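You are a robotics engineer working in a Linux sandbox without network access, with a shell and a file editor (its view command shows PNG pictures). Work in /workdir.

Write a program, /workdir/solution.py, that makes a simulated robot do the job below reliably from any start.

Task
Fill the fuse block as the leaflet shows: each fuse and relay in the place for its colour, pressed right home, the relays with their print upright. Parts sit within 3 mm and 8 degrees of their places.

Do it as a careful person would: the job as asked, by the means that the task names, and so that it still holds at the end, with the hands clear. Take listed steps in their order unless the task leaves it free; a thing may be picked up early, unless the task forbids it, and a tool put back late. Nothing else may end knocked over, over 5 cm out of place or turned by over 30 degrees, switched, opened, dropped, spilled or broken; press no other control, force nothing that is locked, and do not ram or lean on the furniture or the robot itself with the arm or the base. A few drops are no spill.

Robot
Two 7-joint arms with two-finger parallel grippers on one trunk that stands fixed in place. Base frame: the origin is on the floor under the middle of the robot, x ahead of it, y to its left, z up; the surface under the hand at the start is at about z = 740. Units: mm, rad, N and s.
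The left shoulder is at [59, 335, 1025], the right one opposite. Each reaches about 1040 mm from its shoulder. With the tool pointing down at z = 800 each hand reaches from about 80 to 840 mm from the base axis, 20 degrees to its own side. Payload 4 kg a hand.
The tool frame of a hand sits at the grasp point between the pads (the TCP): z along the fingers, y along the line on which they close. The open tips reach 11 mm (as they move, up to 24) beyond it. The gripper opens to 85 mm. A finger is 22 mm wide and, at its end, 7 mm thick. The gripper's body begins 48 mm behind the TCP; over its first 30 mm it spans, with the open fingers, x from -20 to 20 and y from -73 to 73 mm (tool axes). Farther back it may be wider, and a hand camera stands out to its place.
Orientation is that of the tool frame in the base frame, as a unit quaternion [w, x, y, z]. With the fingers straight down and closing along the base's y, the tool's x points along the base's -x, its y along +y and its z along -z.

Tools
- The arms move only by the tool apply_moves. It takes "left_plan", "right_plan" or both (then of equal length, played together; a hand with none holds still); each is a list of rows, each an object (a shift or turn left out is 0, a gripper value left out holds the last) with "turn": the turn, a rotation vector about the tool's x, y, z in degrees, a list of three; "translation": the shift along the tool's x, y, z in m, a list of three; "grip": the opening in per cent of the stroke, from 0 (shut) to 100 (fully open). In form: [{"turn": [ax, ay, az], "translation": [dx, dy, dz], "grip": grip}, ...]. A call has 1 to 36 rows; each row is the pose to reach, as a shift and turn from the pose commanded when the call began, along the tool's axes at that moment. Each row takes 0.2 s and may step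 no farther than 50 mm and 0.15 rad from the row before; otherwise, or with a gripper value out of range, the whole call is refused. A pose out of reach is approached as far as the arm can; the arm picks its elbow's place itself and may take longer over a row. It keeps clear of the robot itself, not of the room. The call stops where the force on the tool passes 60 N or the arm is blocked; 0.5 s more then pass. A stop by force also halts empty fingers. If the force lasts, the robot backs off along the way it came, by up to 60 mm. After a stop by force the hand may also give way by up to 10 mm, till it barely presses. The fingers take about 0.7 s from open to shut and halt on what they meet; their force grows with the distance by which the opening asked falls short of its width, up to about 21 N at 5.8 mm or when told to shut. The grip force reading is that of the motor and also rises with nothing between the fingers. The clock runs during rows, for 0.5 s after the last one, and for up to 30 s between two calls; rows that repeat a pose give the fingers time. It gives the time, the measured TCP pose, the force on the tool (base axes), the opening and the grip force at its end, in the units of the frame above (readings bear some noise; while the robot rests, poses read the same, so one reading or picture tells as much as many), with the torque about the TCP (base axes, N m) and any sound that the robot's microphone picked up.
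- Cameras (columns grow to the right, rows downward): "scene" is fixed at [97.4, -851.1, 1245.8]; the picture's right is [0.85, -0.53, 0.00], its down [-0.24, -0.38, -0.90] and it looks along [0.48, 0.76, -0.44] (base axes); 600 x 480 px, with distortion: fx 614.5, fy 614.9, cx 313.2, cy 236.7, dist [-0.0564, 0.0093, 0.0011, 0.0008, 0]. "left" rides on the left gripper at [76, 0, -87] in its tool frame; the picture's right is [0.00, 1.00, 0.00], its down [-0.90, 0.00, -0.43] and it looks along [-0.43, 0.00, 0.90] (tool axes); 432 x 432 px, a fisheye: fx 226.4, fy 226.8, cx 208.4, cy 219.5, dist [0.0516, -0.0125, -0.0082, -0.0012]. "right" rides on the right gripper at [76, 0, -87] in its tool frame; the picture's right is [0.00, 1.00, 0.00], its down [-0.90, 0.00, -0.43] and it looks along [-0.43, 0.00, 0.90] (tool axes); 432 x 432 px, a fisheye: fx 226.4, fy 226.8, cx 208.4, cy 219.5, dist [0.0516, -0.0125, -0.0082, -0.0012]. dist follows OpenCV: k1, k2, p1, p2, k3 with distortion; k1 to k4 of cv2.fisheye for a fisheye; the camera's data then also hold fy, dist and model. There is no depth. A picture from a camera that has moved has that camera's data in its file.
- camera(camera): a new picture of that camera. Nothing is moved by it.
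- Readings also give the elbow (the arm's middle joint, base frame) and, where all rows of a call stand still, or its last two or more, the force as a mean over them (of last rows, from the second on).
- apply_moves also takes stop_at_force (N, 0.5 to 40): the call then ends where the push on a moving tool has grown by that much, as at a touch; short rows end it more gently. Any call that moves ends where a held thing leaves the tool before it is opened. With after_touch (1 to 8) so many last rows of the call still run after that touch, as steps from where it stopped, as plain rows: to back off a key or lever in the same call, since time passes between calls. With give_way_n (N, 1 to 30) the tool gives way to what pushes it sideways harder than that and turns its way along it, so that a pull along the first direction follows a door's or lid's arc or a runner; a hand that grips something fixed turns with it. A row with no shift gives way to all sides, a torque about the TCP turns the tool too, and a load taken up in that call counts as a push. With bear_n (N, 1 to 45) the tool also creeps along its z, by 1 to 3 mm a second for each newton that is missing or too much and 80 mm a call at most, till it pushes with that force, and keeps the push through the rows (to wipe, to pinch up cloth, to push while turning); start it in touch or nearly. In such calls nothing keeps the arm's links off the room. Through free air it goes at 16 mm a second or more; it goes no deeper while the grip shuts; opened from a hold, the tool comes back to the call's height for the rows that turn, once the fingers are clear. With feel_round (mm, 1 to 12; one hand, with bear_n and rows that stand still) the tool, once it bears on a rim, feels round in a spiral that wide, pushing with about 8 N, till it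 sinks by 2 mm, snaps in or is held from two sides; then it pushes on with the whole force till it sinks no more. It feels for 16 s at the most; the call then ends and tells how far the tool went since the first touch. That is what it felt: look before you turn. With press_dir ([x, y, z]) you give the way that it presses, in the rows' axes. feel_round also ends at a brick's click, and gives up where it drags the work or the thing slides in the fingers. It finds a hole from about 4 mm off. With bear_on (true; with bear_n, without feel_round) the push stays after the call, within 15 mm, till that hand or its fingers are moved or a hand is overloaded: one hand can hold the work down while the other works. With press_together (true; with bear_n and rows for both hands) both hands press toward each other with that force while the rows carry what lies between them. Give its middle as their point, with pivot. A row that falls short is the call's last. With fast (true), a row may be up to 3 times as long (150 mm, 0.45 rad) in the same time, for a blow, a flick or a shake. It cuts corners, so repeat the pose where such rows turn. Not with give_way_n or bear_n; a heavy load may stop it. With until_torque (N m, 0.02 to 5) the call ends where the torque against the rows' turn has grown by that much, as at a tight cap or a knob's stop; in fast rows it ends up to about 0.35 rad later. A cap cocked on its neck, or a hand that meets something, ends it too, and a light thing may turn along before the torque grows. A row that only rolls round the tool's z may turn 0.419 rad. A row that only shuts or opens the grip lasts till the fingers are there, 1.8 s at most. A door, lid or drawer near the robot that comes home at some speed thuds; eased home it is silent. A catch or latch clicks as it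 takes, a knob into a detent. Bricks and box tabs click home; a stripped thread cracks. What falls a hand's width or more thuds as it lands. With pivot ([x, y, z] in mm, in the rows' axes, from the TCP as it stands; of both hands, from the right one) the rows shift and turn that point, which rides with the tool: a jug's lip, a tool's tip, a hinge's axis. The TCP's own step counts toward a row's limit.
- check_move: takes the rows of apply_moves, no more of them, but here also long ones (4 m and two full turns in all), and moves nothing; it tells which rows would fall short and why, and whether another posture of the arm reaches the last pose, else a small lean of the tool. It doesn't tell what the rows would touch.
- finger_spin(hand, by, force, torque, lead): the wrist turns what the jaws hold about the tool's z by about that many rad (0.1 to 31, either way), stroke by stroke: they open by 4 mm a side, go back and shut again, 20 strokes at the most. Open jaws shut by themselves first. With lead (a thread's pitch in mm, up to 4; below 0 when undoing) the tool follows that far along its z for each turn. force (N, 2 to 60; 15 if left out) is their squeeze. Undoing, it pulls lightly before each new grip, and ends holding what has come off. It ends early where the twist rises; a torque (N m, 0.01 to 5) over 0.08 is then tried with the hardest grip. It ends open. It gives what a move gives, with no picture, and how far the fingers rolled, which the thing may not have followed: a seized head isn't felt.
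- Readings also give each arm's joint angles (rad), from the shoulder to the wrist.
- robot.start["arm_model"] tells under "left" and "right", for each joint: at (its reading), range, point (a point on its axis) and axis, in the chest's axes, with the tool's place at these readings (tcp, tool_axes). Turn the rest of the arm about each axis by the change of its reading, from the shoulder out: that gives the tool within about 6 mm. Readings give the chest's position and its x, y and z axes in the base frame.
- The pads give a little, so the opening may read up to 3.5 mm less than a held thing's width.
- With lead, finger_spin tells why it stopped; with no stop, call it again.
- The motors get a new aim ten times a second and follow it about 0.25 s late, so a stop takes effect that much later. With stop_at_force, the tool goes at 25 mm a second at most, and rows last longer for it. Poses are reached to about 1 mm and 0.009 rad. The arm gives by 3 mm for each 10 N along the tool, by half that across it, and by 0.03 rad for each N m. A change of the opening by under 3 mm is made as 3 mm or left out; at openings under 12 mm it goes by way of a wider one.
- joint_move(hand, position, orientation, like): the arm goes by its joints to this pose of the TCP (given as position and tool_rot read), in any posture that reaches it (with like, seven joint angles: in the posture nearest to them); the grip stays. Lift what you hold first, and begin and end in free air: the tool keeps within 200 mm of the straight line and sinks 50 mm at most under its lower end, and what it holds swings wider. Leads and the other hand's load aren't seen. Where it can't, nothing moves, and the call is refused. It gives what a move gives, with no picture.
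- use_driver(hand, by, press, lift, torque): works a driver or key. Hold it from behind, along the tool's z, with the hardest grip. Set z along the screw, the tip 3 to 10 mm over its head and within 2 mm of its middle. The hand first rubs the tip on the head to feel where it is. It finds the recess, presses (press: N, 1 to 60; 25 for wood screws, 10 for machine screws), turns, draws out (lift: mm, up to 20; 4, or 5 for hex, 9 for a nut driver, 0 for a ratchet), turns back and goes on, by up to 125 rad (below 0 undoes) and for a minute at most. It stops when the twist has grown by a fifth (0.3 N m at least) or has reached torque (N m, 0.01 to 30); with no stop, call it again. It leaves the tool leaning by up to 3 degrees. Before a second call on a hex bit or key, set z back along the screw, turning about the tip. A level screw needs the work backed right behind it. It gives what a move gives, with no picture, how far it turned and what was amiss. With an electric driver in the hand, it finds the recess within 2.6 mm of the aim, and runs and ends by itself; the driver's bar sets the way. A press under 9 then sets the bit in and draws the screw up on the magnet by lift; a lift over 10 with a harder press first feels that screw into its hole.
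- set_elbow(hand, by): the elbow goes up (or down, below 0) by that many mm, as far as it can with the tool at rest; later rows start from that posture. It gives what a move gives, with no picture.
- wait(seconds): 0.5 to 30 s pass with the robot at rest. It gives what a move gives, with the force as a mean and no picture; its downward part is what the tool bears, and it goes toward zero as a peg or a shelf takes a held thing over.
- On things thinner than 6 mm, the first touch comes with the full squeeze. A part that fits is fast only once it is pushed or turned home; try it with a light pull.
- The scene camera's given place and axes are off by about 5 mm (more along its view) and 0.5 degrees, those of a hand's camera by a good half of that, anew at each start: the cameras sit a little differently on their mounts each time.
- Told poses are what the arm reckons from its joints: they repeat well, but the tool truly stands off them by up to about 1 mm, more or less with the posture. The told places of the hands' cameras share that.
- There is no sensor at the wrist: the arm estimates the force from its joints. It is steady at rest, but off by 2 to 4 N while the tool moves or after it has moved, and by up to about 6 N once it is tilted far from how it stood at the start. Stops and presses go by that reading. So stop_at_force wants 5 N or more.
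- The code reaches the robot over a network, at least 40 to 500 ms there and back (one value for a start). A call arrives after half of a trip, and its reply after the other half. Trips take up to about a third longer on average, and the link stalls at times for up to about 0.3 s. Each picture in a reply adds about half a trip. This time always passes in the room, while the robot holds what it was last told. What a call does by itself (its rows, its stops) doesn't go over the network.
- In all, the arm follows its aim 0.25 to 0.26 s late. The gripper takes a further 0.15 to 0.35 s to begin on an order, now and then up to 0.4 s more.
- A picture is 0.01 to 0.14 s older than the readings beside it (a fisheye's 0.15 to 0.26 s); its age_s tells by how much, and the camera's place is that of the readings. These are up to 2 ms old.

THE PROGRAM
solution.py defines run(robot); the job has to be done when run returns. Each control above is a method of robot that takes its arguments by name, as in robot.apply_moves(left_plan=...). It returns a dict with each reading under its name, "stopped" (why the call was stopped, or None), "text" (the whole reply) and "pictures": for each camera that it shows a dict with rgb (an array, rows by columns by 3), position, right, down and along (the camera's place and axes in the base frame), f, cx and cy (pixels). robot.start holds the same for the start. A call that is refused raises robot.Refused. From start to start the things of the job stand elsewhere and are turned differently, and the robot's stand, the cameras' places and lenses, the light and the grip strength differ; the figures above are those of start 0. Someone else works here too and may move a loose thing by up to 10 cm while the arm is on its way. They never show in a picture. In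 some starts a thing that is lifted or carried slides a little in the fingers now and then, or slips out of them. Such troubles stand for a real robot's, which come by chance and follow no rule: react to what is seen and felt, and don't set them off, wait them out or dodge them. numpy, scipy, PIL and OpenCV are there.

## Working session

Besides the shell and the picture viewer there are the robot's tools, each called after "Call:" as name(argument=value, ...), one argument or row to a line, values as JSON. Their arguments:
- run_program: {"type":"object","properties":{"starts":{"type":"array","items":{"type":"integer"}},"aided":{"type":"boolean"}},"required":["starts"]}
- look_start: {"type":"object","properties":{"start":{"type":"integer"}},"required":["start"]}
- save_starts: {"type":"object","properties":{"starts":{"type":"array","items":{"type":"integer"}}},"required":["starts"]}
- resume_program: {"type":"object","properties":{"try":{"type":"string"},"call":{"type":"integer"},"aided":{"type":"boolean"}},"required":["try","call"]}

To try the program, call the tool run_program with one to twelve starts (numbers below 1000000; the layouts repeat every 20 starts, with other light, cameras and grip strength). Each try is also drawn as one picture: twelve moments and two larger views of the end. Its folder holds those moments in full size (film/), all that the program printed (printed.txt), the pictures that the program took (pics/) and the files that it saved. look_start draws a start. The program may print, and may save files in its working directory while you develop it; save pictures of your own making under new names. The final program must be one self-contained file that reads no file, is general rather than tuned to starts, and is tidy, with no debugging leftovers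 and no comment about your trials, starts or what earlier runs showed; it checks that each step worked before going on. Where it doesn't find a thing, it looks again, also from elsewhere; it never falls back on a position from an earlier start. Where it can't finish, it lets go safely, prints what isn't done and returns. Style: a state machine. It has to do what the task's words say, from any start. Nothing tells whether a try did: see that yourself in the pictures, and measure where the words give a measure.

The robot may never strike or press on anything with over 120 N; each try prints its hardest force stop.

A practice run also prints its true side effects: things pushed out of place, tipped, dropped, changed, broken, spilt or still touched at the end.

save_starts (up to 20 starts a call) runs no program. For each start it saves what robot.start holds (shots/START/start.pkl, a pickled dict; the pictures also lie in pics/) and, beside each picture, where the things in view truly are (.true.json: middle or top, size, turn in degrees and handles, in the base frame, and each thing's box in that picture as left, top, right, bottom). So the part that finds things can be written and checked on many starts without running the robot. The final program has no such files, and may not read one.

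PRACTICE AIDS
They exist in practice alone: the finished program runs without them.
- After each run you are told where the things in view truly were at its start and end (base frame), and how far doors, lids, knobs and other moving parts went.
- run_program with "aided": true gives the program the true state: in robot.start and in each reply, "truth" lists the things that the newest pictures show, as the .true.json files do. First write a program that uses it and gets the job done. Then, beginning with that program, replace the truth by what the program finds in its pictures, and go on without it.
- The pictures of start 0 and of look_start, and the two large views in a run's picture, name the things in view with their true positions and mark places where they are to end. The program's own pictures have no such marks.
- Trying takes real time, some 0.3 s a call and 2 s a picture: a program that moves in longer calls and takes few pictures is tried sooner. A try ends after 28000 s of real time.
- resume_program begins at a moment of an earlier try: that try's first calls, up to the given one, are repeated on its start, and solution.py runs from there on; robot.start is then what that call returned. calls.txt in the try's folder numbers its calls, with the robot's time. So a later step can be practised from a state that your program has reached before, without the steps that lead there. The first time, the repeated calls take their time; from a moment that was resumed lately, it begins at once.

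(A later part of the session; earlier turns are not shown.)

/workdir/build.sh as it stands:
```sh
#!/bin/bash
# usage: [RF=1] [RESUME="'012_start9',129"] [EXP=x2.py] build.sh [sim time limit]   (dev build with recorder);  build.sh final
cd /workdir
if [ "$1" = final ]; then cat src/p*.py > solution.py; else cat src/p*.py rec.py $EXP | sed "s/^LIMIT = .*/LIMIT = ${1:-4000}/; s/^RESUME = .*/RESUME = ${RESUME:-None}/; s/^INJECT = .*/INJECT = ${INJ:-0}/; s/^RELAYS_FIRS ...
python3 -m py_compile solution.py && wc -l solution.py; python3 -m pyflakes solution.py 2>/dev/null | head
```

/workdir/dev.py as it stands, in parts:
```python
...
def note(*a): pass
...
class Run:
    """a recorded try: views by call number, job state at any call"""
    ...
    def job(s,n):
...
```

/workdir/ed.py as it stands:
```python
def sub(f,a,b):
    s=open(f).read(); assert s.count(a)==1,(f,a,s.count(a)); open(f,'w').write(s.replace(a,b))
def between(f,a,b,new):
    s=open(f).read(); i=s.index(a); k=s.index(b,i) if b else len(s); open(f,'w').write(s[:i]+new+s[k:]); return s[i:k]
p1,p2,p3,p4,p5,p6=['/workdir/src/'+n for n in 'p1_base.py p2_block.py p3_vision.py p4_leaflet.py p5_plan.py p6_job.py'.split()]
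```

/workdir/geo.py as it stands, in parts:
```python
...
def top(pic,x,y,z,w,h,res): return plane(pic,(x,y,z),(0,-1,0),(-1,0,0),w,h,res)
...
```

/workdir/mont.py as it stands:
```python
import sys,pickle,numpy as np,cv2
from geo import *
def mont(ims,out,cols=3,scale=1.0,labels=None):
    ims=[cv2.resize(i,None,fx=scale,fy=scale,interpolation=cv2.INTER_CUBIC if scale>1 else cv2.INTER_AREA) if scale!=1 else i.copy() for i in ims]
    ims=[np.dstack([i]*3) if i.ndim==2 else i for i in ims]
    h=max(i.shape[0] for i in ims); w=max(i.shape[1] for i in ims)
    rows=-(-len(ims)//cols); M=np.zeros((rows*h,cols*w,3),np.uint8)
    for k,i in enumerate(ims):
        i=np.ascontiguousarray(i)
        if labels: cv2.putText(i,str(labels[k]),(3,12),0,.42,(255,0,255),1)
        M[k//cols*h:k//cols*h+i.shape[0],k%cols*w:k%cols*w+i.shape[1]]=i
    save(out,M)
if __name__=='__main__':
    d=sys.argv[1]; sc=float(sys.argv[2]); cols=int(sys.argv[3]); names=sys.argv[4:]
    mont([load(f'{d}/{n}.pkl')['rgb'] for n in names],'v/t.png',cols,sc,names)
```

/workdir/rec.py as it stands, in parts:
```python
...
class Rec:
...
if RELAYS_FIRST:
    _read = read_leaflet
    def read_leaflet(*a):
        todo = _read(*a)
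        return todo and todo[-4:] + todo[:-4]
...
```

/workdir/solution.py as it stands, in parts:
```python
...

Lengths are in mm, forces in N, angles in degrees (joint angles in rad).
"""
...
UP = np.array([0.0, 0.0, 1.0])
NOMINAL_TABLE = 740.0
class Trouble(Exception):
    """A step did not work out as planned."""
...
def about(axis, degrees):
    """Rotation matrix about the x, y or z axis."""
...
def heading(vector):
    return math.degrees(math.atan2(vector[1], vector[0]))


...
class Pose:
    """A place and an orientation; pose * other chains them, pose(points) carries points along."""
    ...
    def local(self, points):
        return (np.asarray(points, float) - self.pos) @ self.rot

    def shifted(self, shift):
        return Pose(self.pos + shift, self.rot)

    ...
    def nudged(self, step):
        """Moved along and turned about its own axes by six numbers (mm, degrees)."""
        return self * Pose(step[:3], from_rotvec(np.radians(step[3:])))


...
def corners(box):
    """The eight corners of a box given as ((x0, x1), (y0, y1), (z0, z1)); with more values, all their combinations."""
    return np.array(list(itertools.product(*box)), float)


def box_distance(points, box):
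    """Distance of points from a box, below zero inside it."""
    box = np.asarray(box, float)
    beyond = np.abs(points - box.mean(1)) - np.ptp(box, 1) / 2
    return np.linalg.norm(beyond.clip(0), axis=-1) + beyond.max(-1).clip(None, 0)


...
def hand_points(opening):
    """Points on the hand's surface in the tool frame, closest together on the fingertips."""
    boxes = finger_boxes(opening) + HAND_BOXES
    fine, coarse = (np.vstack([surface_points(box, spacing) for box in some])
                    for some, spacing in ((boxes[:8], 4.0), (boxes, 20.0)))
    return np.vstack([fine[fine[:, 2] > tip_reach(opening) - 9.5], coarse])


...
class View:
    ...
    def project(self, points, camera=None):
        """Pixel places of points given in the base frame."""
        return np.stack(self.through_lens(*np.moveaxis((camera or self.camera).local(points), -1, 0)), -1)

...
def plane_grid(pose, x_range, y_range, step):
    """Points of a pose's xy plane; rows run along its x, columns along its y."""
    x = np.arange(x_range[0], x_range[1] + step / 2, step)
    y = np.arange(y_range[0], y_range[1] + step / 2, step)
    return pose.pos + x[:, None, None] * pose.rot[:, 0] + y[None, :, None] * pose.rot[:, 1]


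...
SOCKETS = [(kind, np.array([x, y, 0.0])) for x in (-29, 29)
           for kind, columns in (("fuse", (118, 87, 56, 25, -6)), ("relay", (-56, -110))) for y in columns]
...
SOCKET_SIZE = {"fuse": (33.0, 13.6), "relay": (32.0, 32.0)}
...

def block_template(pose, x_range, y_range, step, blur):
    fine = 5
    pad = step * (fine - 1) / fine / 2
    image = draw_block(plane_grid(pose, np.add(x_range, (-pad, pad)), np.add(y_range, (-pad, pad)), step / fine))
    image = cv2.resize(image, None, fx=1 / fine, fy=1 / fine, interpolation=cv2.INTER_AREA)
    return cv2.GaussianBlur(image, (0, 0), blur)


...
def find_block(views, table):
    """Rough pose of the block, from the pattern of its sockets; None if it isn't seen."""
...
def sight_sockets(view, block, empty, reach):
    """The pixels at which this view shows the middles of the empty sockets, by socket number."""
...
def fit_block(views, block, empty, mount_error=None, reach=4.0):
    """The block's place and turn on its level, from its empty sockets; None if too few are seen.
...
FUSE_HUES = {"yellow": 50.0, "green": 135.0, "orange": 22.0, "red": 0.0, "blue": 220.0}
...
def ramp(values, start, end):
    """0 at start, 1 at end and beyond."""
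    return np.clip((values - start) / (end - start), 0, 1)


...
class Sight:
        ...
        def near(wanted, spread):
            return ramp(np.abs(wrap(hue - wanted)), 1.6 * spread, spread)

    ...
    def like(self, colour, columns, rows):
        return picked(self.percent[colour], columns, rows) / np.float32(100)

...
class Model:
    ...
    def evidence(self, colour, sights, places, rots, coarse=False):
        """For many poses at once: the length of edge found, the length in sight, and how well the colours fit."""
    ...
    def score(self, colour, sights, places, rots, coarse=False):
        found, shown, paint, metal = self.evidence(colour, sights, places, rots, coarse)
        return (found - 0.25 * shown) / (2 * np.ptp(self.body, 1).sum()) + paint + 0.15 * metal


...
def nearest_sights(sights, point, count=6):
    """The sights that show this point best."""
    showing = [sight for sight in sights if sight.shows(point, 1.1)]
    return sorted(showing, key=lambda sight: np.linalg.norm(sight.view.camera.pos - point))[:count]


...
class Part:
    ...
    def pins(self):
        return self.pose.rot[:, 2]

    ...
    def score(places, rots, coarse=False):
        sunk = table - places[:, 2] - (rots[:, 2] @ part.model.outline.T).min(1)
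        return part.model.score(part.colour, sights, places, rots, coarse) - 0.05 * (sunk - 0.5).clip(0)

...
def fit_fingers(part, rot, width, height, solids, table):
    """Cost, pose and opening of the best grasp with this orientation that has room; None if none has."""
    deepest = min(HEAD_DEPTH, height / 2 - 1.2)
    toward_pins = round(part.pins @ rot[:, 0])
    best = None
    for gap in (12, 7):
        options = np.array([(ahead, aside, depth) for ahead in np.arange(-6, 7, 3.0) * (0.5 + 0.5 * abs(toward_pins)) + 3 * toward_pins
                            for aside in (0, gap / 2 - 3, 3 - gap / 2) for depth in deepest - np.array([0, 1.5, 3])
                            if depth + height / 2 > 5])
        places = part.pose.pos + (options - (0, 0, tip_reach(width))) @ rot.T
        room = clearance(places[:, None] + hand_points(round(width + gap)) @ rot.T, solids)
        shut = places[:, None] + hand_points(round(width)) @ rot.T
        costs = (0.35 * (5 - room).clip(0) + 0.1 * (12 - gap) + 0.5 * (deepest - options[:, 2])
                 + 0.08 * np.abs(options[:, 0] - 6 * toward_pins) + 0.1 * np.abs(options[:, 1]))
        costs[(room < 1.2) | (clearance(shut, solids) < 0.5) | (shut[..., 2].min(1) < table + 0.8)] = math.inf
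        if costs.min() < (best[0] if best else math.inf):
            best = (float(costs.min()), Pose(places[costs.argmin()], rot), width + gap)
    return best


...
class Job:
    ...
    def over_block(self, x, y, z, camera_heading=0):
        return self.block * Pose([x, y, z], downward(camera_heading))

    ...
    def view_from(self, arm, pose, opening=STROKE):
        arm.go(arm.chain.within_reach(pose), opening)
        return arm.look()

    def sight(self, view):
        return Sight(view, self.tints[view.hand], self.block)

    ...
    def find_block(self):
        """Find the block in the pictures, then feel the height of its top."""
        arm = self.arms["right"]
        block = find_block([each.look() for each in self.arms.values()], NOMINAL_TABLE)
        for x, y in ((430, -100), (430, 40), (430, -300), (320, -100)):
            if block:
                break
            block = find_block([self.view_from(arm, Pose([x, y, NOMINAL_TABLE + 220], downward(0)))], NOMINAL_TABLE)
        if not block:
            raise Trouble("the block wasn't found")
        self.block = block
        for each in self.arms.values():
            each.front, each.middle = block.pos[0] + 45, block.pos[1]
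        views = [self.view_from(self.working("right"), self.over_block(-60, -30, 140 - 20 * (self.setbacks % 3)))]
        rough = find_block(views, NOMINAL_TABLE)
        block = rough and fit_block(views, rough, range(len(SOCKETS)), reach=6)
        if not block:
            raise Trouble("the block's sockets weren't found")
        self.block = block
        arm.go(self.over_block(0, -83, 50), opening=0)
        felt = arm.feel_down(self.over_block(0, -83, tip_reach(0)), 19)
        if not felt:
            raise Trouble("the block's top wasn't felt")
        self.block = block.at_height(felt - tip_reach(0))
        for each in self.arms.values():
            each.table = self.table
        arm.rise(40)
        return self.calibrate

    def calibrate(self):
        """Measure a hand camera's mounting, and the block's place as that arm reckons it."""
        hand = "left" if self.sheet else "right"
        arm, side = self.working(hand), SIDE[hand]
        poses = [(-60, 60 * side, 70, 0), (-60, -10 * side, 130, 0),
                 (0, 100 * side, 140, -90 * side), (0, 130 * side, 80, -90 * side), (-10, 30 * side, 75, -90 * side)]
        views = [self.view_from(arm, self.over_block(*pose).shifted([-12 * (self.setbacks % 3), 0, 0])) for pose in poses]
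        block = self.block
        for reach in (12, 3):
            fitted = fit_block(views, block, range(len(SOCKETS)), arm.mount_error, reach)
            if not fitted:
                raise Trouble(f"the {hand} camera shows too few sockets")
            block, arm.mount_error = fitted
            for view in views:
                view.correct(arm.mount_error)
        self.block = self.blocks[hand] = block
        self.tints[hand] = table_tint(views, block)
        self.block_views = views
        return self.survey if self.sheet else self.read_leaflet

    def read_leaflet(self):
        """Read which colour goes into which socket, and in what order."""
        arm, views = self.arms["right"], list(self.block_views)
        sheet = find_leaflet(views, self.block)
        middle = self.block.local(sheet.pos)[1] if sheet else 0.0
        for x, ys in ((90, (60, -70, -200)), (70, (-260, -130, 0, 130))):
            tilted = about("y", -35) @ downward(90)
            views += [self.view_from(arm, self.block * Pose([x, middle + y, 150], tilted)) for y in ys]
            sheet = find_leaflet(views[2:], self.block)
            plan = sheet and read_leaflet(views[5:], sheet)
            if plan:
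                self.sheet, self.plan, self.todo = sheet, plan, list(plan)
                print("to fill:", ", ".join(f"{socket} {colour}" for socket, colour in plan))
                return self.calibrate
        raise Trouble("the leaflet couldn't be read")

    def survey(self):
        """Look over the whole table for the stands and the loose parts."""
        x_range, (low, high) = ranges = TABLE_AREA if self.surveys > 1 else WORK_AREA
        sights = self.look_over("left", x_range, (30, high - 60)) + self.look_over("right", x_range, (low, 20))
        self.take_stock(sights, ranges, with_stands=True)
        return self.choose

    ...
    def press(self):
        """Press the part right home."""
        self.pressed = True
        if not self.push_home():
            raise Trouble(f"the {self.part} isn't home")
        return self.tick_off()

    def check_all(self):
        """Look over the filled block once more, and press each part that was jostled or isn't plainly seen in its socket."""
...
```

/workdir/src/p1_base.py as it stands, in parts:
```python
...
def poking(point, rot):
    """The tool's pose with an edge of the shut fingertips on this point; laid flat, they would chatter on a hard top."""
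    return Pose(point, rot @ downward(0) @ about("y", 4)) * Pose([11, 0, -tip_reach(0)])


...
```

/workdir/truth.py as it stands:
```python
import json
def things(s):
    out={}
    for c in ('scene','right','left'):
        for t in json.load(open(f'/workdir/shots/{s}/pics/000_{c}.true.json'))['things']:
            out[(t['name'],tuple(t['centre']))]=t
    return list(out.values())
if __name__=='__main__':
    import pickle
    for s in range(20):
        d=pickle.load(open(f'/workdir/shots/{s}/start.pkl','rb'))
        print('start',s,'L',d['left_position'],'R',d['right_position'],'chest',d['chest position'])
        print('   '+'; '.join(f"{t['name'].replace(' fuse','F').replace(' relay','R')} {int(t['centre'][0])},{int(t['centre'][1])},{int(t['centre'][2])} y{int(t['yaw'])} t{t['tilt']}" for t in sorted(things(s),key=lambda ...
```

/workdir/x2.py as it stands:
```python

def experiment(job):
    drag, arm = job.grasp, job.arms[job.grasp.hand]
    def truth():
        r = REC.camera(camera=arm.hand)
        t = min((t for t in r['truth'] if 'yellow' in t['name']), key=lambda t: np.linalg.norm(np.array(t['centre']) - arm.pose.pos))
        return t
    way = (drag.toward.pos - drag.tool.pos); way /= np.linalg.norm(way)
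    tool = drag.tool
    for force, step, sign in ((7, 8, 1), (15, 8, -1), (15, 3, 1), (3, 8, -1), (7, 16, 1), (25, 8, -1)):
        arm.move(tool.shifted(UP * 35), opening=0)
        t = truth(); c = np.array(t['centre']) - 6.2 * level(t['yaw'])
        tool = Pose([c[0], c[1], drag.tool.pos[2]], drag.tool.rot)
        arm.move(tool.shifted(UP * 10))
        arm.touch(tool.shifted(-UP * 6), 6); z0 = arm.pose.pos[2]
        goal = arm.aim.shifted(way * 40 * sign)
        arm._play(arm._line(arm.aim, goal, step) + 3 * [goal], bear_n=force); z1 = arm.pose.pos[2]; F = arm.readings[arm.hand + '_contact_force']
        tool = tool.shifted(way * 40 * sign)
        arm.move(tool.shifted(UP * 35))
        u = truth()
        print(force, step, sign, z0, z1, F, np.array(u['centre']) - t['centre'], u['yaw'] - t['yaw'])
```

View /tmp/o.png

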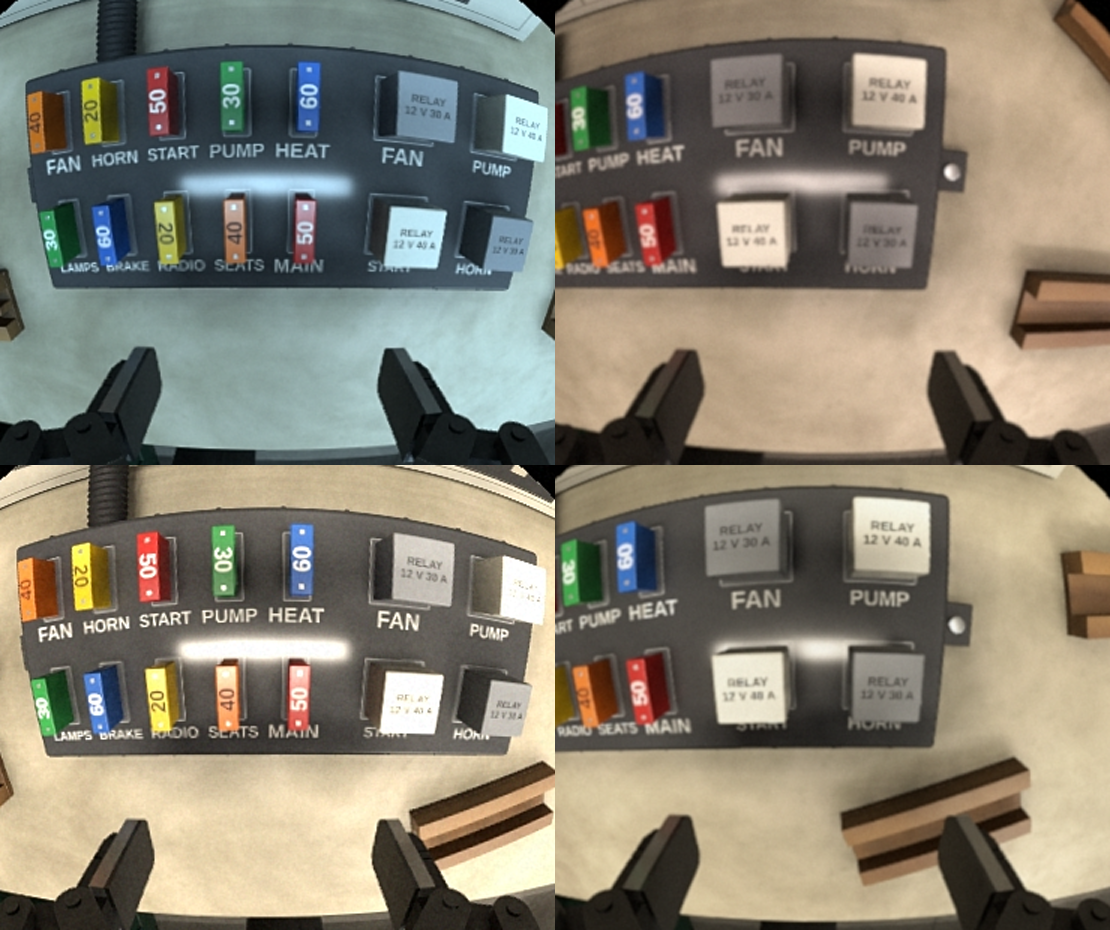

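```bash
cd /workdir && sed -n 40,140p src/p2_block.py; sed -n 45,80p src/p4_leaflet.py
```

```text
    image = cv2.resize(image, None, fx=1 / fine, fy=1 / fine, interpolation=cv2.INTER_AREA)
    return cv2.GaussianBlur(image, (0, 0), blur)


SOCKET_TEMPLATES = {kind: block_template(Pose(middle), *np.outer(np.ceil(np.array(SOCKET_SIZE[kind]) / 2) + 2, (-1, 1)), 0.5, 0.3)
                    for kind, middle in SOCKETS[4:6]}


def grey(image):
    return np.asarray(image, np.float32).mean(-1)


def peak(scores):
    """Place (row, column) of the highest score, to a fraction of a cell, and that score."""
    row, column = np.unravel_index(np.argmax(scores), scores.shape)
    if not (0 < row < scores.shape[0] - 1 and 0 < column < scores.shape[1] - 1):
        return np.array([row, column], float), -1.0
    shift = [(a - c) / (2 * (a - 2 * b + c) - 1e-9)
             for a, b, c in (scores[row - 1:row + 2, column], scores[row, column - 1:column + 2])]
    return np.array([row, column]) + shift, float(scores[row, column])


def find_block(views, table):
    """Rough pose of the block, from the pattern of its sockets; None if it isn't seen."""
    step, best, best_score = 2.0, None, 0.3

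    def detail(image):
        image = np.log(image + 20)
        return np.clip(image - cv2.GaussianBlur(image, (0, 0), 5), -0.25, 0.25)

    points = plane_grid(Pose([0, 0, table + BLOCK_HEIGHT]), (150, 950), (-600, 600), step)
    maps = []
    for view in views:
        image, seen = view.sample(points)
        maps.append(detail(grey(image)) * cv2.erode(seen.astype(np.uint8), np.ones((5, 5))))
        maps[-1][::2, ::2] += 0.02
    upright = detail(block_template(Pose(), (-170, 170), (-170, 170), step, 0.8))
    middle = upright.shape[0] // 2
    for yaw in range(-30, 31, 3):
        extent = np.abs(corners(((-58, 58), (-134, 134), (0,))) @ about("z", yaw).T).max(0)[:2] // step
        rows, columns = (slice(middle - int(half), middle + int(half) + 1) for half in extent)
        turned = cv2.warpAffine(upright, cv2.getRotationMatrix2D((middle, middle), yaw, 1), upright.shape)
        template = turned[rows, columns]
        for image in maps:
            place, score = peak(cv2.matchTemplate(image, template, cv2.TM_CCOEFF_NORMED))
            if score > best_score:
                best, best_score = Pose(points[0, 0] + [*(place + extent) * step, 0], about("z", yaw)), score
    return best


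def sight_sockets(view, block, empty, reach):
    """The pixels at which this view shows the middles of the empty sockets, by socket number."""
    step, found = 0.5, {}
    for number in empty:
        kind, middle = SOCKETS[number]
        half_x, half_y = np.ceil(np.array(SOCKET_SIZE[kind]) / 2) + 2
        spot = block * Pose(middle)
        distance = np.linalg.norm(spot.pos - view.camera.pos)
        if view.camera.pos[2] - spot.pos[2] < 0.55 * distance:
            continue
        image, seen = view.sample(plane_grid(spot, (-half_x - reach, half_x + reach),
                                             (-half_y - reach, half_y + reach), step))
        border = int(reach / step)
        if not seen[border:-border, border:-border].all():
            continue
        blur = 0.9 * distance / view.focal[0] / step
        template = cv2.GaussianBlur(SOCKET_TEMPLATES[kind], (0, 0), blur)
        place, score = peak(cv2.matchTemplate(grey(image), template, cv2.TM_CCOEFF_NORMED))
        if score > 0.7:
            found[number] = view.project(spot([*(place * step - reach), 0]))
    return found


def fit_block(views, block, empty, mount_error=None, reach=4.0):
    """The block's place and turn on its level, from its empty sockets; None if too few are seen.

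    With mount_error, the camera's mounting error is fitted too, and returned along with the pose.
    """
    sights = [(view, sight_sockets(view, block, empty, reach)) for view in views]
    sights = [(view, np.array([SOCKETS[n][1] for n in found]), np.array(list(found.values())))
              for view, found in sights if found]
    if sum(len(pixels) for _, _, pixels in sights) < (2 if mount_error is None else 20):
        return None

    def placed(values):
        return block.nudged([values[0], values[1], 0, 0, 0, values[2]])

    def misses(values):
        pose, own = placed(values), values[3:]
        terms = [(view.project(pose(points), view.told.nudged(own) if len(own) else None) - pixels).ravel()
                 for view, points, pixels in sights]
        return np.concatenate(terms + [own * np.repeat([0.1, 1.0], len(own) // 2)])

    start = np.zeros(3) if mount_error is None else np.r_[np.zeros(3), mount_error]
    fit = least_squares(misses, start, loss="soft_l1", f_scale=0.5, diff_step=None, x_scale=1.0)
    return placed(fit.x) if mount_error is None else (placed(fit.x), fit.x[3:])
    start = np.array(max(guesses)[1:], float)
    fit = minimize(lambda values: -likeness(values, 2)[0], start, method="Nelder-Mead",
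                   options={"initial_simplex": start + np.vstack([np.zeros(3), np.diag([4, 4, 2])]), "xatol": 0.1})
    return sheet_at(*fit.x) if -fit.fun > 0.55 else None


def read_marks(views, sheet, marks, colours):
    """Which of the colours each printed mark has, each colour used once; None if more than one mark is unclear."""
    paper = np.median(mosaic(views, plane_grid(sheet, (20, 75), (-30, 20), 3.0)), (0, 1))
    costs = []
    for x, y in marks:
        patch = mosaic(views, plane_grid(sheet, (x - 4, x + 4), (y - 4, y + 4), 0.5)).reshape(-1, 3) / paper
        strongest = patch[np.argsort(np.ptp(patch, axis=1) / (patch.max(1) + 0.2))[-len(patch) // 4:]].mean(0)
        hue, saturation, _ = cv2.cvtColor(strongest[None, None], cv2.COLOR_RGB2HSV)[0, 0]
        vivid = ramp(saturation, 0.13, 0.3)
        costs.append([abs(wrap(hue - FUSE_HUES[colour])) + 60 * (1 - vivid) if colour in FUSE_HUES
                      else 60 * vivid + 30 * abs(np.median(patch) - (colour == "white")) for colour in colours])
    rows, columns = linear_sum_assignment(costs)
    return [colours[n] for n in columns] if np.sort(np.array(costs)[rows, columns])[-2] < 30 else None


def read_leaflet(views, sheet):
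    """The sockets to fill, as (number, colour) in the order of the steps; None if it can't be read."""
    plan = read_marks(views, sheet, PLAN_MARKS, 2 * COLOURS)
    steps = read_marks(views, sheet, STEP_ICONS, COLOURS)
    if not plan or not steps or any(kind_of(colour) != kind for colour, (kind, _) in zip(plan, SOCKETS)):
        return None
    return sorted(enumerate(plan), key=lambda job: steps.index(job[1]))
```

```bash
cd /workdir && export OMP_NUM_THREADS=1 OPENBLAS_NUM_THREADS=1; cp -r src src_029; cat > e.py <<'E'
from ed import *
import re
for f in (p3,p6):
    s=open(f).read(); open(f,'w').write(re.sub(r'\n *note\(.*', '', s))
sub(p1,'''Lengths are in mm, forces''','''The job is a state machine (class Job). It begins with find_block, calibrate, read_leaflet and survey. Then, in the
leaflet's order, each part goes through choose, approach, pick, hand_over or show, inspect, insert and verify or press.
A part in a tight place is first dragged out of it, and one that is held the wrong way is laid down and taken anew.
A step that fails its check leads to recover, which frees the hands and looks again. The last state is check_all.

Lengths are in mm, forces''')
sub(p2,'''def find_block(views, table):''','''def spot_block(views, table):''')
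sub(p2,'''        maps[-1][::2, ::2] += 0.02
''','''        # A faint grain keeps blank areas from matching anything.
        maps[-1][::2, ::2] += 0.02
''')
between(p2,"def fit_block(",None,'''def fit_block(views, block, reach, mount_error=()):
    """The empty block's place and turn on its level, and the camera's mounting error if a first guess of that is given.

    None if too few sockets are seen within this reach of their expected places.
    """
    sights = [(view, sight_sockets(view, block, range(len(SOCKETS)), reach)) for view in views]
    sights = [(view, np.array([SOCKETS[n][1] for n in found]), np.array(list(found.values())))
              for view, found in sights if found]
    if sum(len(pixels) for _, _, pixels in sights) < (20 if len(mount_error) else 2):
        return None

    def placed(values):
        return block.nudged([values[0], values[1], 0, 0, 0, values[2]])

    def misses(values):
        pose, own = placed(values), values[3:]
        terms = [(view.project(pose(points), view.told.nudged(own) if len(own) else None) - pixels).ravel()
                 for view, points, pixels in sights]
        return np.concatenate(terms + [own * np.repeat([0.1, 1.0], len(own) // 2)])

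    fit = least_squares(misses, np.r_[np.zeros(3), mount_error], loss="soft_l1", f_scale=0.5, x_scale=1.0)
    return placed(fit.x), fit.x[3:]
''')
sub(p2,'''def sight_sockets(view, block, empty, reach):
    """The pixels at which this view shows the middles of the empty sockets, by socket number."""
    step, found = 0.5, {}
    for number in empty:''','''def sight_sockets(view, block, numbers, reach):
    """The pixels at which this view shows the middles of those of these sockets that are empty, by socket number."""
    step, found = 0.5, {}
    for number in numbers:''')
sub(p2,'''def block_template(pose, x_range, y_range, step, blur):
''','''def block_template(pose, x_range, y_range, step, blur):
    """A picture of the empty block's top about this pose of its frame."""
''')
sub(p2,'''SOCKET_TEMPLATES = {kind: block_template(Pose(middle), *np.outer(np.ceil(np.array(SOCKET_SIZE[kind]) / 2) + 2, (-1, 1)), 0.5, 0.3)
                    for kind, middle in SOCKETS[4:6]}''','''SOCKET_RANGES = {kind: np.outer(np.ceil(np.divide(size, 2)) + 2, (-1, 1)) for kind, size in SOCKET_SIZE.items()}
SOCKET_TEMPLATES = {kind: block_template(Pose(middle), *SOCKET_RANGES[kind], 0.5, 0.3) for kind, middle in SOCKETS[4:6]}''')
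sub(p2,'''        half_x, half_y = np.ceil(np.array(SOCKET_SIZE[kind]) / 2) + 2
''','')
sub(p2,'''plane_grid(spot, (-half_x - reach, half_x + reach),
                                             (-half_y - reach, half_y + reach), step))''','''plane_grid(spot, *(SOCKET_RANGES[kind] + (-reach, reach)), step))''')
sub(p4,"def read_leaflet(views, sheet):","def read_steps(views, sheet):")
sub(p6,"plan = sheet and read_leaflet(","plan = sheet and read_steps(")
sub(p6,"block = find_block([each","block = spot_block([each")
sub(p6,"block = find_block([self.view","block = spot_block([self.view")
sub(p6,'''        rough = find_block(views, NOMINAL_TABLE)
        block = rough and fit_block(views, rough, range(len(SOCKETS)), reach=6)
        if not block:
            raise Trouble("the block's sockets weren't found")
        self.block = block
''','''        block = spot_block(views, NOMINAL_TABLE)
        fitted = block and fit_block(views, block, 6)
        if not fitted:
            raise Trouble("the block's sockets weren't found")
        self.block = block = fitted[0]
''')
sub(p6,"fit_block(views, block, range(len(SOCKETS)), arm.mount_error, reach)","fit_block(views, block, reach, arm.mount_error)")
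sub('rec.py',"_read = read_leaflet\n    def read_leaflet","_read = read_steps\n    def read_steps")
E
python3 e.py && ./build.sh final && python3 - <<'E'
import re,ast,collections
s=open('/workdir/solution.py').read(); t=ast.parse(s)
names=collections.Counter(re.findall(r'[A-Za-z_][A-Za-z_0-9]*',s))
defs=set()
for n in ast.walk(t):
    if isinstance(n,(ast.FunctionDef,ast.ClassDef)): defs.add(n.name)
    if isinstance(n,ast.Name) and isinstance(n.ctx,ast.Store): defs.add(n.id)
    if isinstance(n,ast.Attribute) and isinstance(n.ctx,ast.Store): defs.add(n.attr)
    if isinstance(n,ast.arg): defs.add(n.arg)
    if isinstance(n,ast.alias): defs.add(n.asname or n.name)
print('once',[d for d in defs if names[d]<2])
loads={n.attr for n in ast.walk(t) if isinstance(n,ast.Attribute) and isinstance(n.ctx,ast.Load)}
print('attr never read',{n.attr for n in ast.walk(t) if isinstance(n,ast.Attribute) and isinstance(n.ctx,ast.Store)}-loads)
for f in ast.walk(t):
    if isinstance(f,ast.FunctionDef):
        ld={n.id for n in ast.walk(f) if isinstance(n,ast.Name) and isinstance(n.ctx,ast.Load)}
        st={n.id for n in ast.walk(f) if isinstance(n,ast.Name) and isinstance(n.ctx,ast.Store)}|{a.arg for a in f.args.args}
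        u=st-ld-{'_','self'}
        if u: print('unused in',f.name,u)
for i,l in enumerate(s.split('\n'),1):
    if len(l)>120: print(i,len(l),l.strip()[:150])
E
```

```text
1968 solution.py
once ['__call__', '__str__', '__mul__']
attr never read set()
145 121 """The tool's pose with an edge of the shut fingertips on this point; laid flat, they would chatter on a hard top."""
221 126 return cv2.remap(self.rgb, places, None, cv2.INTER_LINEAR), cv2.remap(self.clear, places, None, cv2.INTER_NEAREST) > 0
314 125 rows = np.vstack([jacobian * weight[:, None], np.diag(60.0 * (excess != 0)), pull * np.eye(7)[2], 2 * np.eye(7)])
510 125 """Go by the joints to a pose in free air and its posture; in shorter legs where the tool would sag or swing wide."""
772 121 like["orange"] = near(FUSE_HUES["orange"], 8) * ramp(saturation + 0.3 * value, 0.8, 0.95) * ramp(value, 0.3, 0.5)
809 123 """A thing made of boxes and flat metal pins. The first box is its body, which is coloured and hides what is behind."""
822 122 samples += [(*point, *np.eye(3)[axis] * np.ptp(box[axis]) / count) for point in itertools.product(*marks)]
845 125 starts, ends, inside, pins = (view.through_lens(*carries.transpose(1, 0, 2) @ points) for points in self.samples)
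875 127 pins=plates([(0, -8.4, 6.3, 0), (0, 8.4, 6.3, 0), (-8.4, 0, 6.3, 0), (8.4, 0, 0, 6.3)], (12.6, 24.4)))}
882 131 """Places and orientations after each move: a shift (mm) and a turn (degrees) in the base frame, about the pose's own place."""
940 121 guesses.append((fit[tuple(cell)] * model.body[0, 1] ** 0.3, model, Pose(area[tuple(cell)], about("z", yaw))))
943 125 if any(box_distance(other.local(pose(model.inside * (0.6, 0, 1))), taken.body).min() < 5 for taken, other in stands):
974 122 LEANS = [(turned_onto(up, UP), 360, 12.0) for up in ((0, 1, 1), (0, 1, -1), (1, 0, 1), (1, 0, -1), (1, 1, 0), (1, -1, 0))]
1063 122 return seen if part.model.score(part.colour, sights[-1:], seen.pose.pos[None], seen.pose.rot[None])[0] > 0.3 else None
1067 125 """A held part's pose in the tool's frame. It stays as reckoned unless it has clearly slid or turned between the pads."""
1295 135 options = np.array([(ahead, aside, depth) for ahead in np.arange(-6, 7, 3.0) * (0.5 + 0.5 * abs(toward_pins)) + 3 * toward_pins
1348 122 costs.append(100 * (not arm.reaches(tool)) + 3 * lean.any() + 0.8 * off.any() + abs(heading(rot[:, 0])) / 400)
1361 121 """The cheapest way to slide a part under the shut fingers to a place where it can be grasped; None if there is none.
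1511 126 """The tool's orientation for laying the held part down: tilted, if the part would be left on its edge or its head."""
1589 124 """Shut the fingers on the part, which is at this pose, and check that they hold it. Return its pose in the tool."""
1672 122 views = [self.view_from(arm, self.over_block(*pose).shifted([-12 * (self.setbacks % 3), 0, 0])) for pose in poses]
1918 125 """Look over the filled block once more, and press each part that was jostled or isn't plainly seen in its socket."""
1958 133 missing = [f"the {colour} {kind_of(colour)} of socket {socket}" for socket, colour in self.plan if socket not in self.filled]
```

```bash
cd /workdir && export OMP_NUM_THREADS=1 OPENBLAS_NUM_THREADS=1; cat > e.py <<'E'
from ed import *
sub(p1,'''"""The tool's pose with an edge of the shut fingertips on this point; laid flat, they would chatter on a hard top."""''','''"""The tool's pose with an edge of the shut fingertips on this point. Laid flat, they chatter on a hard top."""''')
sub(p1,'''        return cv2.remap(self.rgb, places, None, cv2.INTER_LINEAR), cv2.remap(self.clear, places, None, cv2.INTER_NEAREST) > 0
''','''        seen = cv2.remap(self.clear, places, None, cv2.INTER_NEAREST) > 0
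        return cv2.remap(self.rgb, places, None, cv2.INTER_LINEAR), seen
''')
sub(p1,'''np.diag(60.0 * (excess != 0)), pull * np.eye(7)[2], 2 * np.eye(7)])''','''np.diag(60.0 * (excess != 0)),
                              pull * np.eye(7)[2], 2 * np.eye(7)])''')
sub(p1,'''"""Go by the joints to a pose in free air and its posture; in shorter legs where the tool would sag or swing wide."""''','''"""Go by the joints to a pose in free air and its posture; in legs where the tool would sag or swing wide."""''')
sub(p3,'''like["orange"] = near(FUSE_HUES["orange"], 8) * ramp(saturation + 0.3 * value, 0.8, 0.95) * ramp(value, 0.3, 0.5)''','''like["orange"] = (near(FUSE_HUES["orange"], 8)
                          * ramp(saturation + 0.3 * value, 0.8, 0.95) * ramp(value, 0.3, 0.5))''')
sub(p3,'''"""A thing made of boxes and flat metal pins. The first box is its body, which is coloured and hides what is behind."""''','''"""A thing made of boxes and flat metal pins. The first box is its coloured body, which hides what is behind."""''')
sub(p3,'''                samples += [(*point, *np.eye(3)[axis] * np.ptp(box[axis]) / count) for point in itertools.product(*marks)]''','''                piece = np.eye(3)[axis] * np.ptp(box[axis]) / count
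                samples += [(*point, *piece) for point in itertools.product(*marks)]''')
sub(p3,'''points) for points in self.samples)''','''points)
                                          for points in self.samples)''')
sub(p3,'''(8.4, 0, 0, 6.3)], (12.6, 24.4)))}''','''(8.4, 0, 0, 6.3)],
                                    (12.6, 24.4)))}''')
sub(p3,'''"""Places and orientations after each move: a shift (mm) and a turn (degrees) in the base frame, about the pose's own place."""''','''"""Places and orientations after each move: a shift and a turn about the pose's own place, along the base's axes."""''')
sub(p3,'''            guesses.append((fit[tuple(cell)] * model.body[0, 1] ** 0.3, model, Pose(area[tuple(cell)], about("z", yaw))))''','''            pose = Pose(area[tuple(cell)], about("z", yaw))
            guesses.append((fit[tuple(cell)] * model.body[0, 1] ** 0.3, model, pose))''')
sub(p3,'''        if any(box_distance(other.local(pose(model.inside * (0.6, 0, 1))), taken.body).min() < 5 for taken, other in stands):''','''        core = pose(model.inside * (0.6, 0, 1))
        if any(box_distance(other.local(core), taken.body).min() < 5 for taken, other in stands):''')
sub(p3,'''360, 12.0) for up in''','''360, 12.0)
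         for up in''')
sub(p3,'''    return seen if part.model.score(part.colour, sights[-1:], seen.pose.pos[None], seen.pose.rot[None])[0] > 0.3 else None''','''    still_there = part.model.score(part.colour, sights[-1:], seen.pose.pos[None], seen.pose.rot[None])[0] > 0.3
    return seen if still_there else None''')
sub(p3,'''"""A held part's pose in the tool's frame. It stays as reckoned unless it has clearly slid or turned between the pads."""''','''"""A held part's pose in the tool's frame. It stays as reckoned unless it has clearly slid or turned."""''')
sub(p5,'''    best = None
    for gap in (12, 7):
        options = np.array([(ahead, aside, depth) for ahead in np.arange(-6, 7, 3.0) * (0.5 + 0.5 * abs(toward_pins)) + 3 * toward_pins
                            for aside in (0, gap / 2 - 3, 3 - gap / 2) for depth in deepest - np.array([0, 1.5, 3])
                            if depth + height / 2 > 5])
''','''    aheads = np.arange(-6, 7, 3.0) * (1 if toward_pins else 0.5) + 3 * toward_pins
    depths = [depth for depth in deepest - np.array([0, 1.5, 3]) if depth + height / 2 > 5]
    best = None
    for gap in (12, 7):
        options = corners([aheads, (0, gap / 2 - 3, 3 - gap / 2), depths])
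''')
sub(p5,'''0.8 * off.any() + abs(heading(rot[:, 0])) / 400)''','''0.8 * off.any()
                         + abs(heading(rot[:, 0])) / 400)''')
sub(p5,'''"""The cheapest way to slide a part under the shut fingers to a place where it can be grasped; None if there is none.''','''"""The cheapest way to slide a part under the shut fingers to where it can be grasped; None if there is none.''')
sub(p6,'''"""The tool's orientation for laying the held part down: tilted, if the part would be left on its edge or its head."""''','''"""The tool's orientation for laying the held part down: tilted, if it would be left on its edge or its head."""''')
sub(p6,'''"""Shut the fingers on the part, which is at this pose, and check that they hold it. Return its pose in the tool."""''','''"""Shut the fingers on the part at this pose and check that they hold it. Return its pose in the tool."""''')
sub(p6,'''        views = [self.view_from(arm, self.over_block(*pose).shifted([-12 * (self.setbacks % 3), 0, 0])) for pose in poses]''','''        elsewhere = (-12 * (self.setbacks % 3), 0, 0)
        views = [self.view_from(arm, self.over_block(*pose).shifted(elsewhere)) for pose in poses]''')
sub(p6,'''"""Look over the filled block once more, and press each part that was jostled or isn't plainly seen in its socket."""''','''"""Look over the filled block, and press each part that was jostled or isn't plainly seen in its socket."""''')
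sub(p6,'''of socket {socket}" for socket, colour''','''of socket {socket}"
                   for socket, colour''')
E
python3 e.py && ./build.sh final && awk 'length>120' solution.py; cat > t59.py <<'E'
"""colour margins in the first survey"""
from dev import *
for f in sys.argv[1:]:
    r=Run(f); a=[x[1] for x in r.states if x[0]=='survey'][0]; b=[x[1] for x in r.states if x[0]=='choose'][0]
    j=r.job(b+1); S=[j.sight(r.view(n,j)) for n in r.files if a<n<=b]; out=collections.defaultdict(list)
    for p in j.parts:
        ss=nearest_sights(S,p.pose.pos)
        if p.kind=='relay':
            face=plane_grid(Pose(p.pose.pos+UP*13),(-8,8),(-8,8),4.)
            out[p.colour].append(round(float(np.median([np.median(s.like('bright',*s.view.project(face).T)) for s in ss])),2))
        else:
            v={c:p.model.evidence(c,ss,p.pose.pos[None],p.pose.rot[None])[2,0] for c in FUSE_HUES}
            out['own'].append(v.pop(p.colour)); out['other'].append(max(v.values()))
    print(f,len(j.parts),'grey',out['grey'],'white',out['white'],'own',round(min(out['own']),2),'other',round(max(out['other']),2),'score',round(min(p.score for p in j.parts),2))
E
(timeout 500 python3 t59.py 027_start4{0,1,2,3,4,5} > /tmp/a1 & timeout 500 python3 t59.py 027_start4{6,7,8,9} 027_start5{0,1} > /tmp/a2; wait); cat /tmp/a1 /tmp/a2
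```

```text
1981 solution.py
027_start40 14 grey [1.02, 1.04] white [1.67, 1.55] own 0.67 other 0.01 score 1.15
027_start41 14 grey [1.03, 1.09] white [1.66, 1.7] own 0.76 other 0.0 score 1.21
027_start42 14 grey [0.93, 1.08] white [1.5, 1.58] own 0.45 other 0.03 score 1.09
027_start43 14 grey [1.08, 1.05] white [1.67, 1.51] own 0.72 other 0.05 score 1.26
027_start44 14 grey [1.07, 1.01] white [1.49, 1.64] own 0.74 other 0.07 score 1.22
027_start45 14 grey [1.04, 1.01] white [1.56, 1.45] own 0.78 other 0.0 score 1.41
027_start46 14 grey [1.06, 0.91] white [1.61, 1.45] own 0.71 other 0.01 score 1.4
027_start47 14 grey [1.05, 1.1] white [1.44, 1.88] own 0.88 other 0.01 score 1.19
027_start48 14 grey [0.99, 0.99] white [1.58, 1.53] own 0.74 other 0.02 score 1.39
027_start49 14 grey [1.01, 0.95] white [1.42, 1.52] own 0.7 other 0.06 score 1.29
027_start50 14 grey [1.06, 0.99] white [1.47, 1.62] own 0.81 other 0.0 score 1.21
027_start51 13 grey [1.07, 1.03] white [1.71, 1.56] own 0.65 other 0.07 score 1.21
```

```bash
cd /workdir && export OMP_NUM_THREADS=1 OPENBLAS_NUM_THREADS=1; timeout 300 python3 mock.py 0 9 2>&1 | tail -6 | cut -c1-200; python3 - <<'E'
from dev import *
r=Run('027_start44'); j=r.job(60)
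v=r.view(4,r.job(2)); b=spot_block([v],740.); f=fit_block([v],b,6); print(f[0].pos,f[1], j.block.pos)
t=poking(np.array([500,0,774.]),np.eye(3)); P=t(hand_points(0)); print(t.pos,P[P[:,2]<P[:,2].min()+.05].mean(0))
E
./build.sh final; rm -rf src_030; cp -r src src_030; grep -c "note(" solution.py
```

```text
not done: the block and its leaflet weren't made out, so nothing is filled
0 H [46. 50. 53. 58. 83.] sim 1020 joint 78 cpu 45 sheet=-4.6@hand other=-20.5@inse q3=0.8@inse q4=2.3@pick q6=1.4@appr q7=2.6@appr wristy=564.5@inse miss=0.0@inse fixed=-4.6@hand
not done: the block and its leaflet weren't made out, so nothing is filled
9 H [42. 49. 54. 58. 83.] sim 861 joint 56 cpu 25 sheet=-15.6@pick other=-14.3@show q3=1.0@show q4=2.1@pick q6=1.7@appr q7=2.8@appr miss=0.0@appr fixed=-10.0@hand wristy=564.5@inse
1981 solution.py
0
Traceback (most recent call last):
  File "<stdin>", line 3, in <module>
  File "/workdir/dev.py", line 84, in view
    j=j or s.job(n); name,kw,r=s.log[n]; c=kw['camera']
                                           ~~^^^^^^^^^^
KeyError: 'camera'
```

```bash
cd /workdir && export OMP_NUM_THREADS=1 OPENBLAS_NUM_THREADS=1; python3 - <<'E'
from dev import *
r=Run('027_start41'); j=r.job(60)
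v=r.view(4,r.job(2)); b=spot_block([v],740.); f=fit_block([v],b,6); print(f[0].pos,f[1], j.block.pos)
t=poking(np.array([500,0,774.]),np.eye(3)); P=t(hand_points(0)); print(t.pos,P[P[:,2]<P[:,2].min()+.05].mean(0))
E
grep -n "sheet\|other" mock.py | cut -c1-220; mv src src_new; cp -r src_021 src; timeout 300 python3 mock.py 9 2>&1 | tail -1 | cut -c1-200; rm -rf src; mv src_new src
```

```text
[531.07 -22.52 774.  ] [] [530.1  -18.89 774.35]
[509.32   0.   798.36] [500.   0. 774.]
12:        s.mark('sheet',-float(clearance(P,[(j.sheet,SHEET_BOX)])))
13:        if os.environ.get('W') and clearance(P,[(j.sheet,SHEET_BOX)])<6:
14:            D=box_distance(j.sheet.local(P),SHEET_BOX); print(s.state,j.grasp.use,j.block.local(tool.pos),round(heading(tool.rot[:,0])),round(a.opening),'pt',tool.local(P[D.argmin()]),j.sheet.local(P[D.argmin()]),D.mi
18:        if s.state not in('hand_over','inspect'): s.mark('other',-float(min(box_distance(o.pose.local(P),b).min() for b in HAND_BOXES+finger_boxes(o.opening))))
9 H [42. 49. 53. 58. 83.] sim 903 joint 59 cpu 25 sheet=-13.6@pick other=-14.3@show q3=1.0@show q4=2.1@pick q6=1.7@appr q7=2.8@hand miss=0.0@hand fixed=-10.0@hand wristy=564.5@inse
```

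```bash
cd /workdir && wc -l solution.py && python -c "import ast;ast.parse(open('solution.py').read())" && ls runs | tail -15 && cmp <(./build.sh final >/dev/null 2>&1; cat solution.py) solution.py; md5sum solution.py
```

```text
1981 solution.py
027_start44
027_start45
027_start46
027_start47
027_start48
027_start49
027_start50
027_start51
028_start23
028_start25
028_start4
028_start41
029_start23
029_start25
029_start41
c87c0fd3d572ba7e48d1b43c22fe0bc5  solution.py
```

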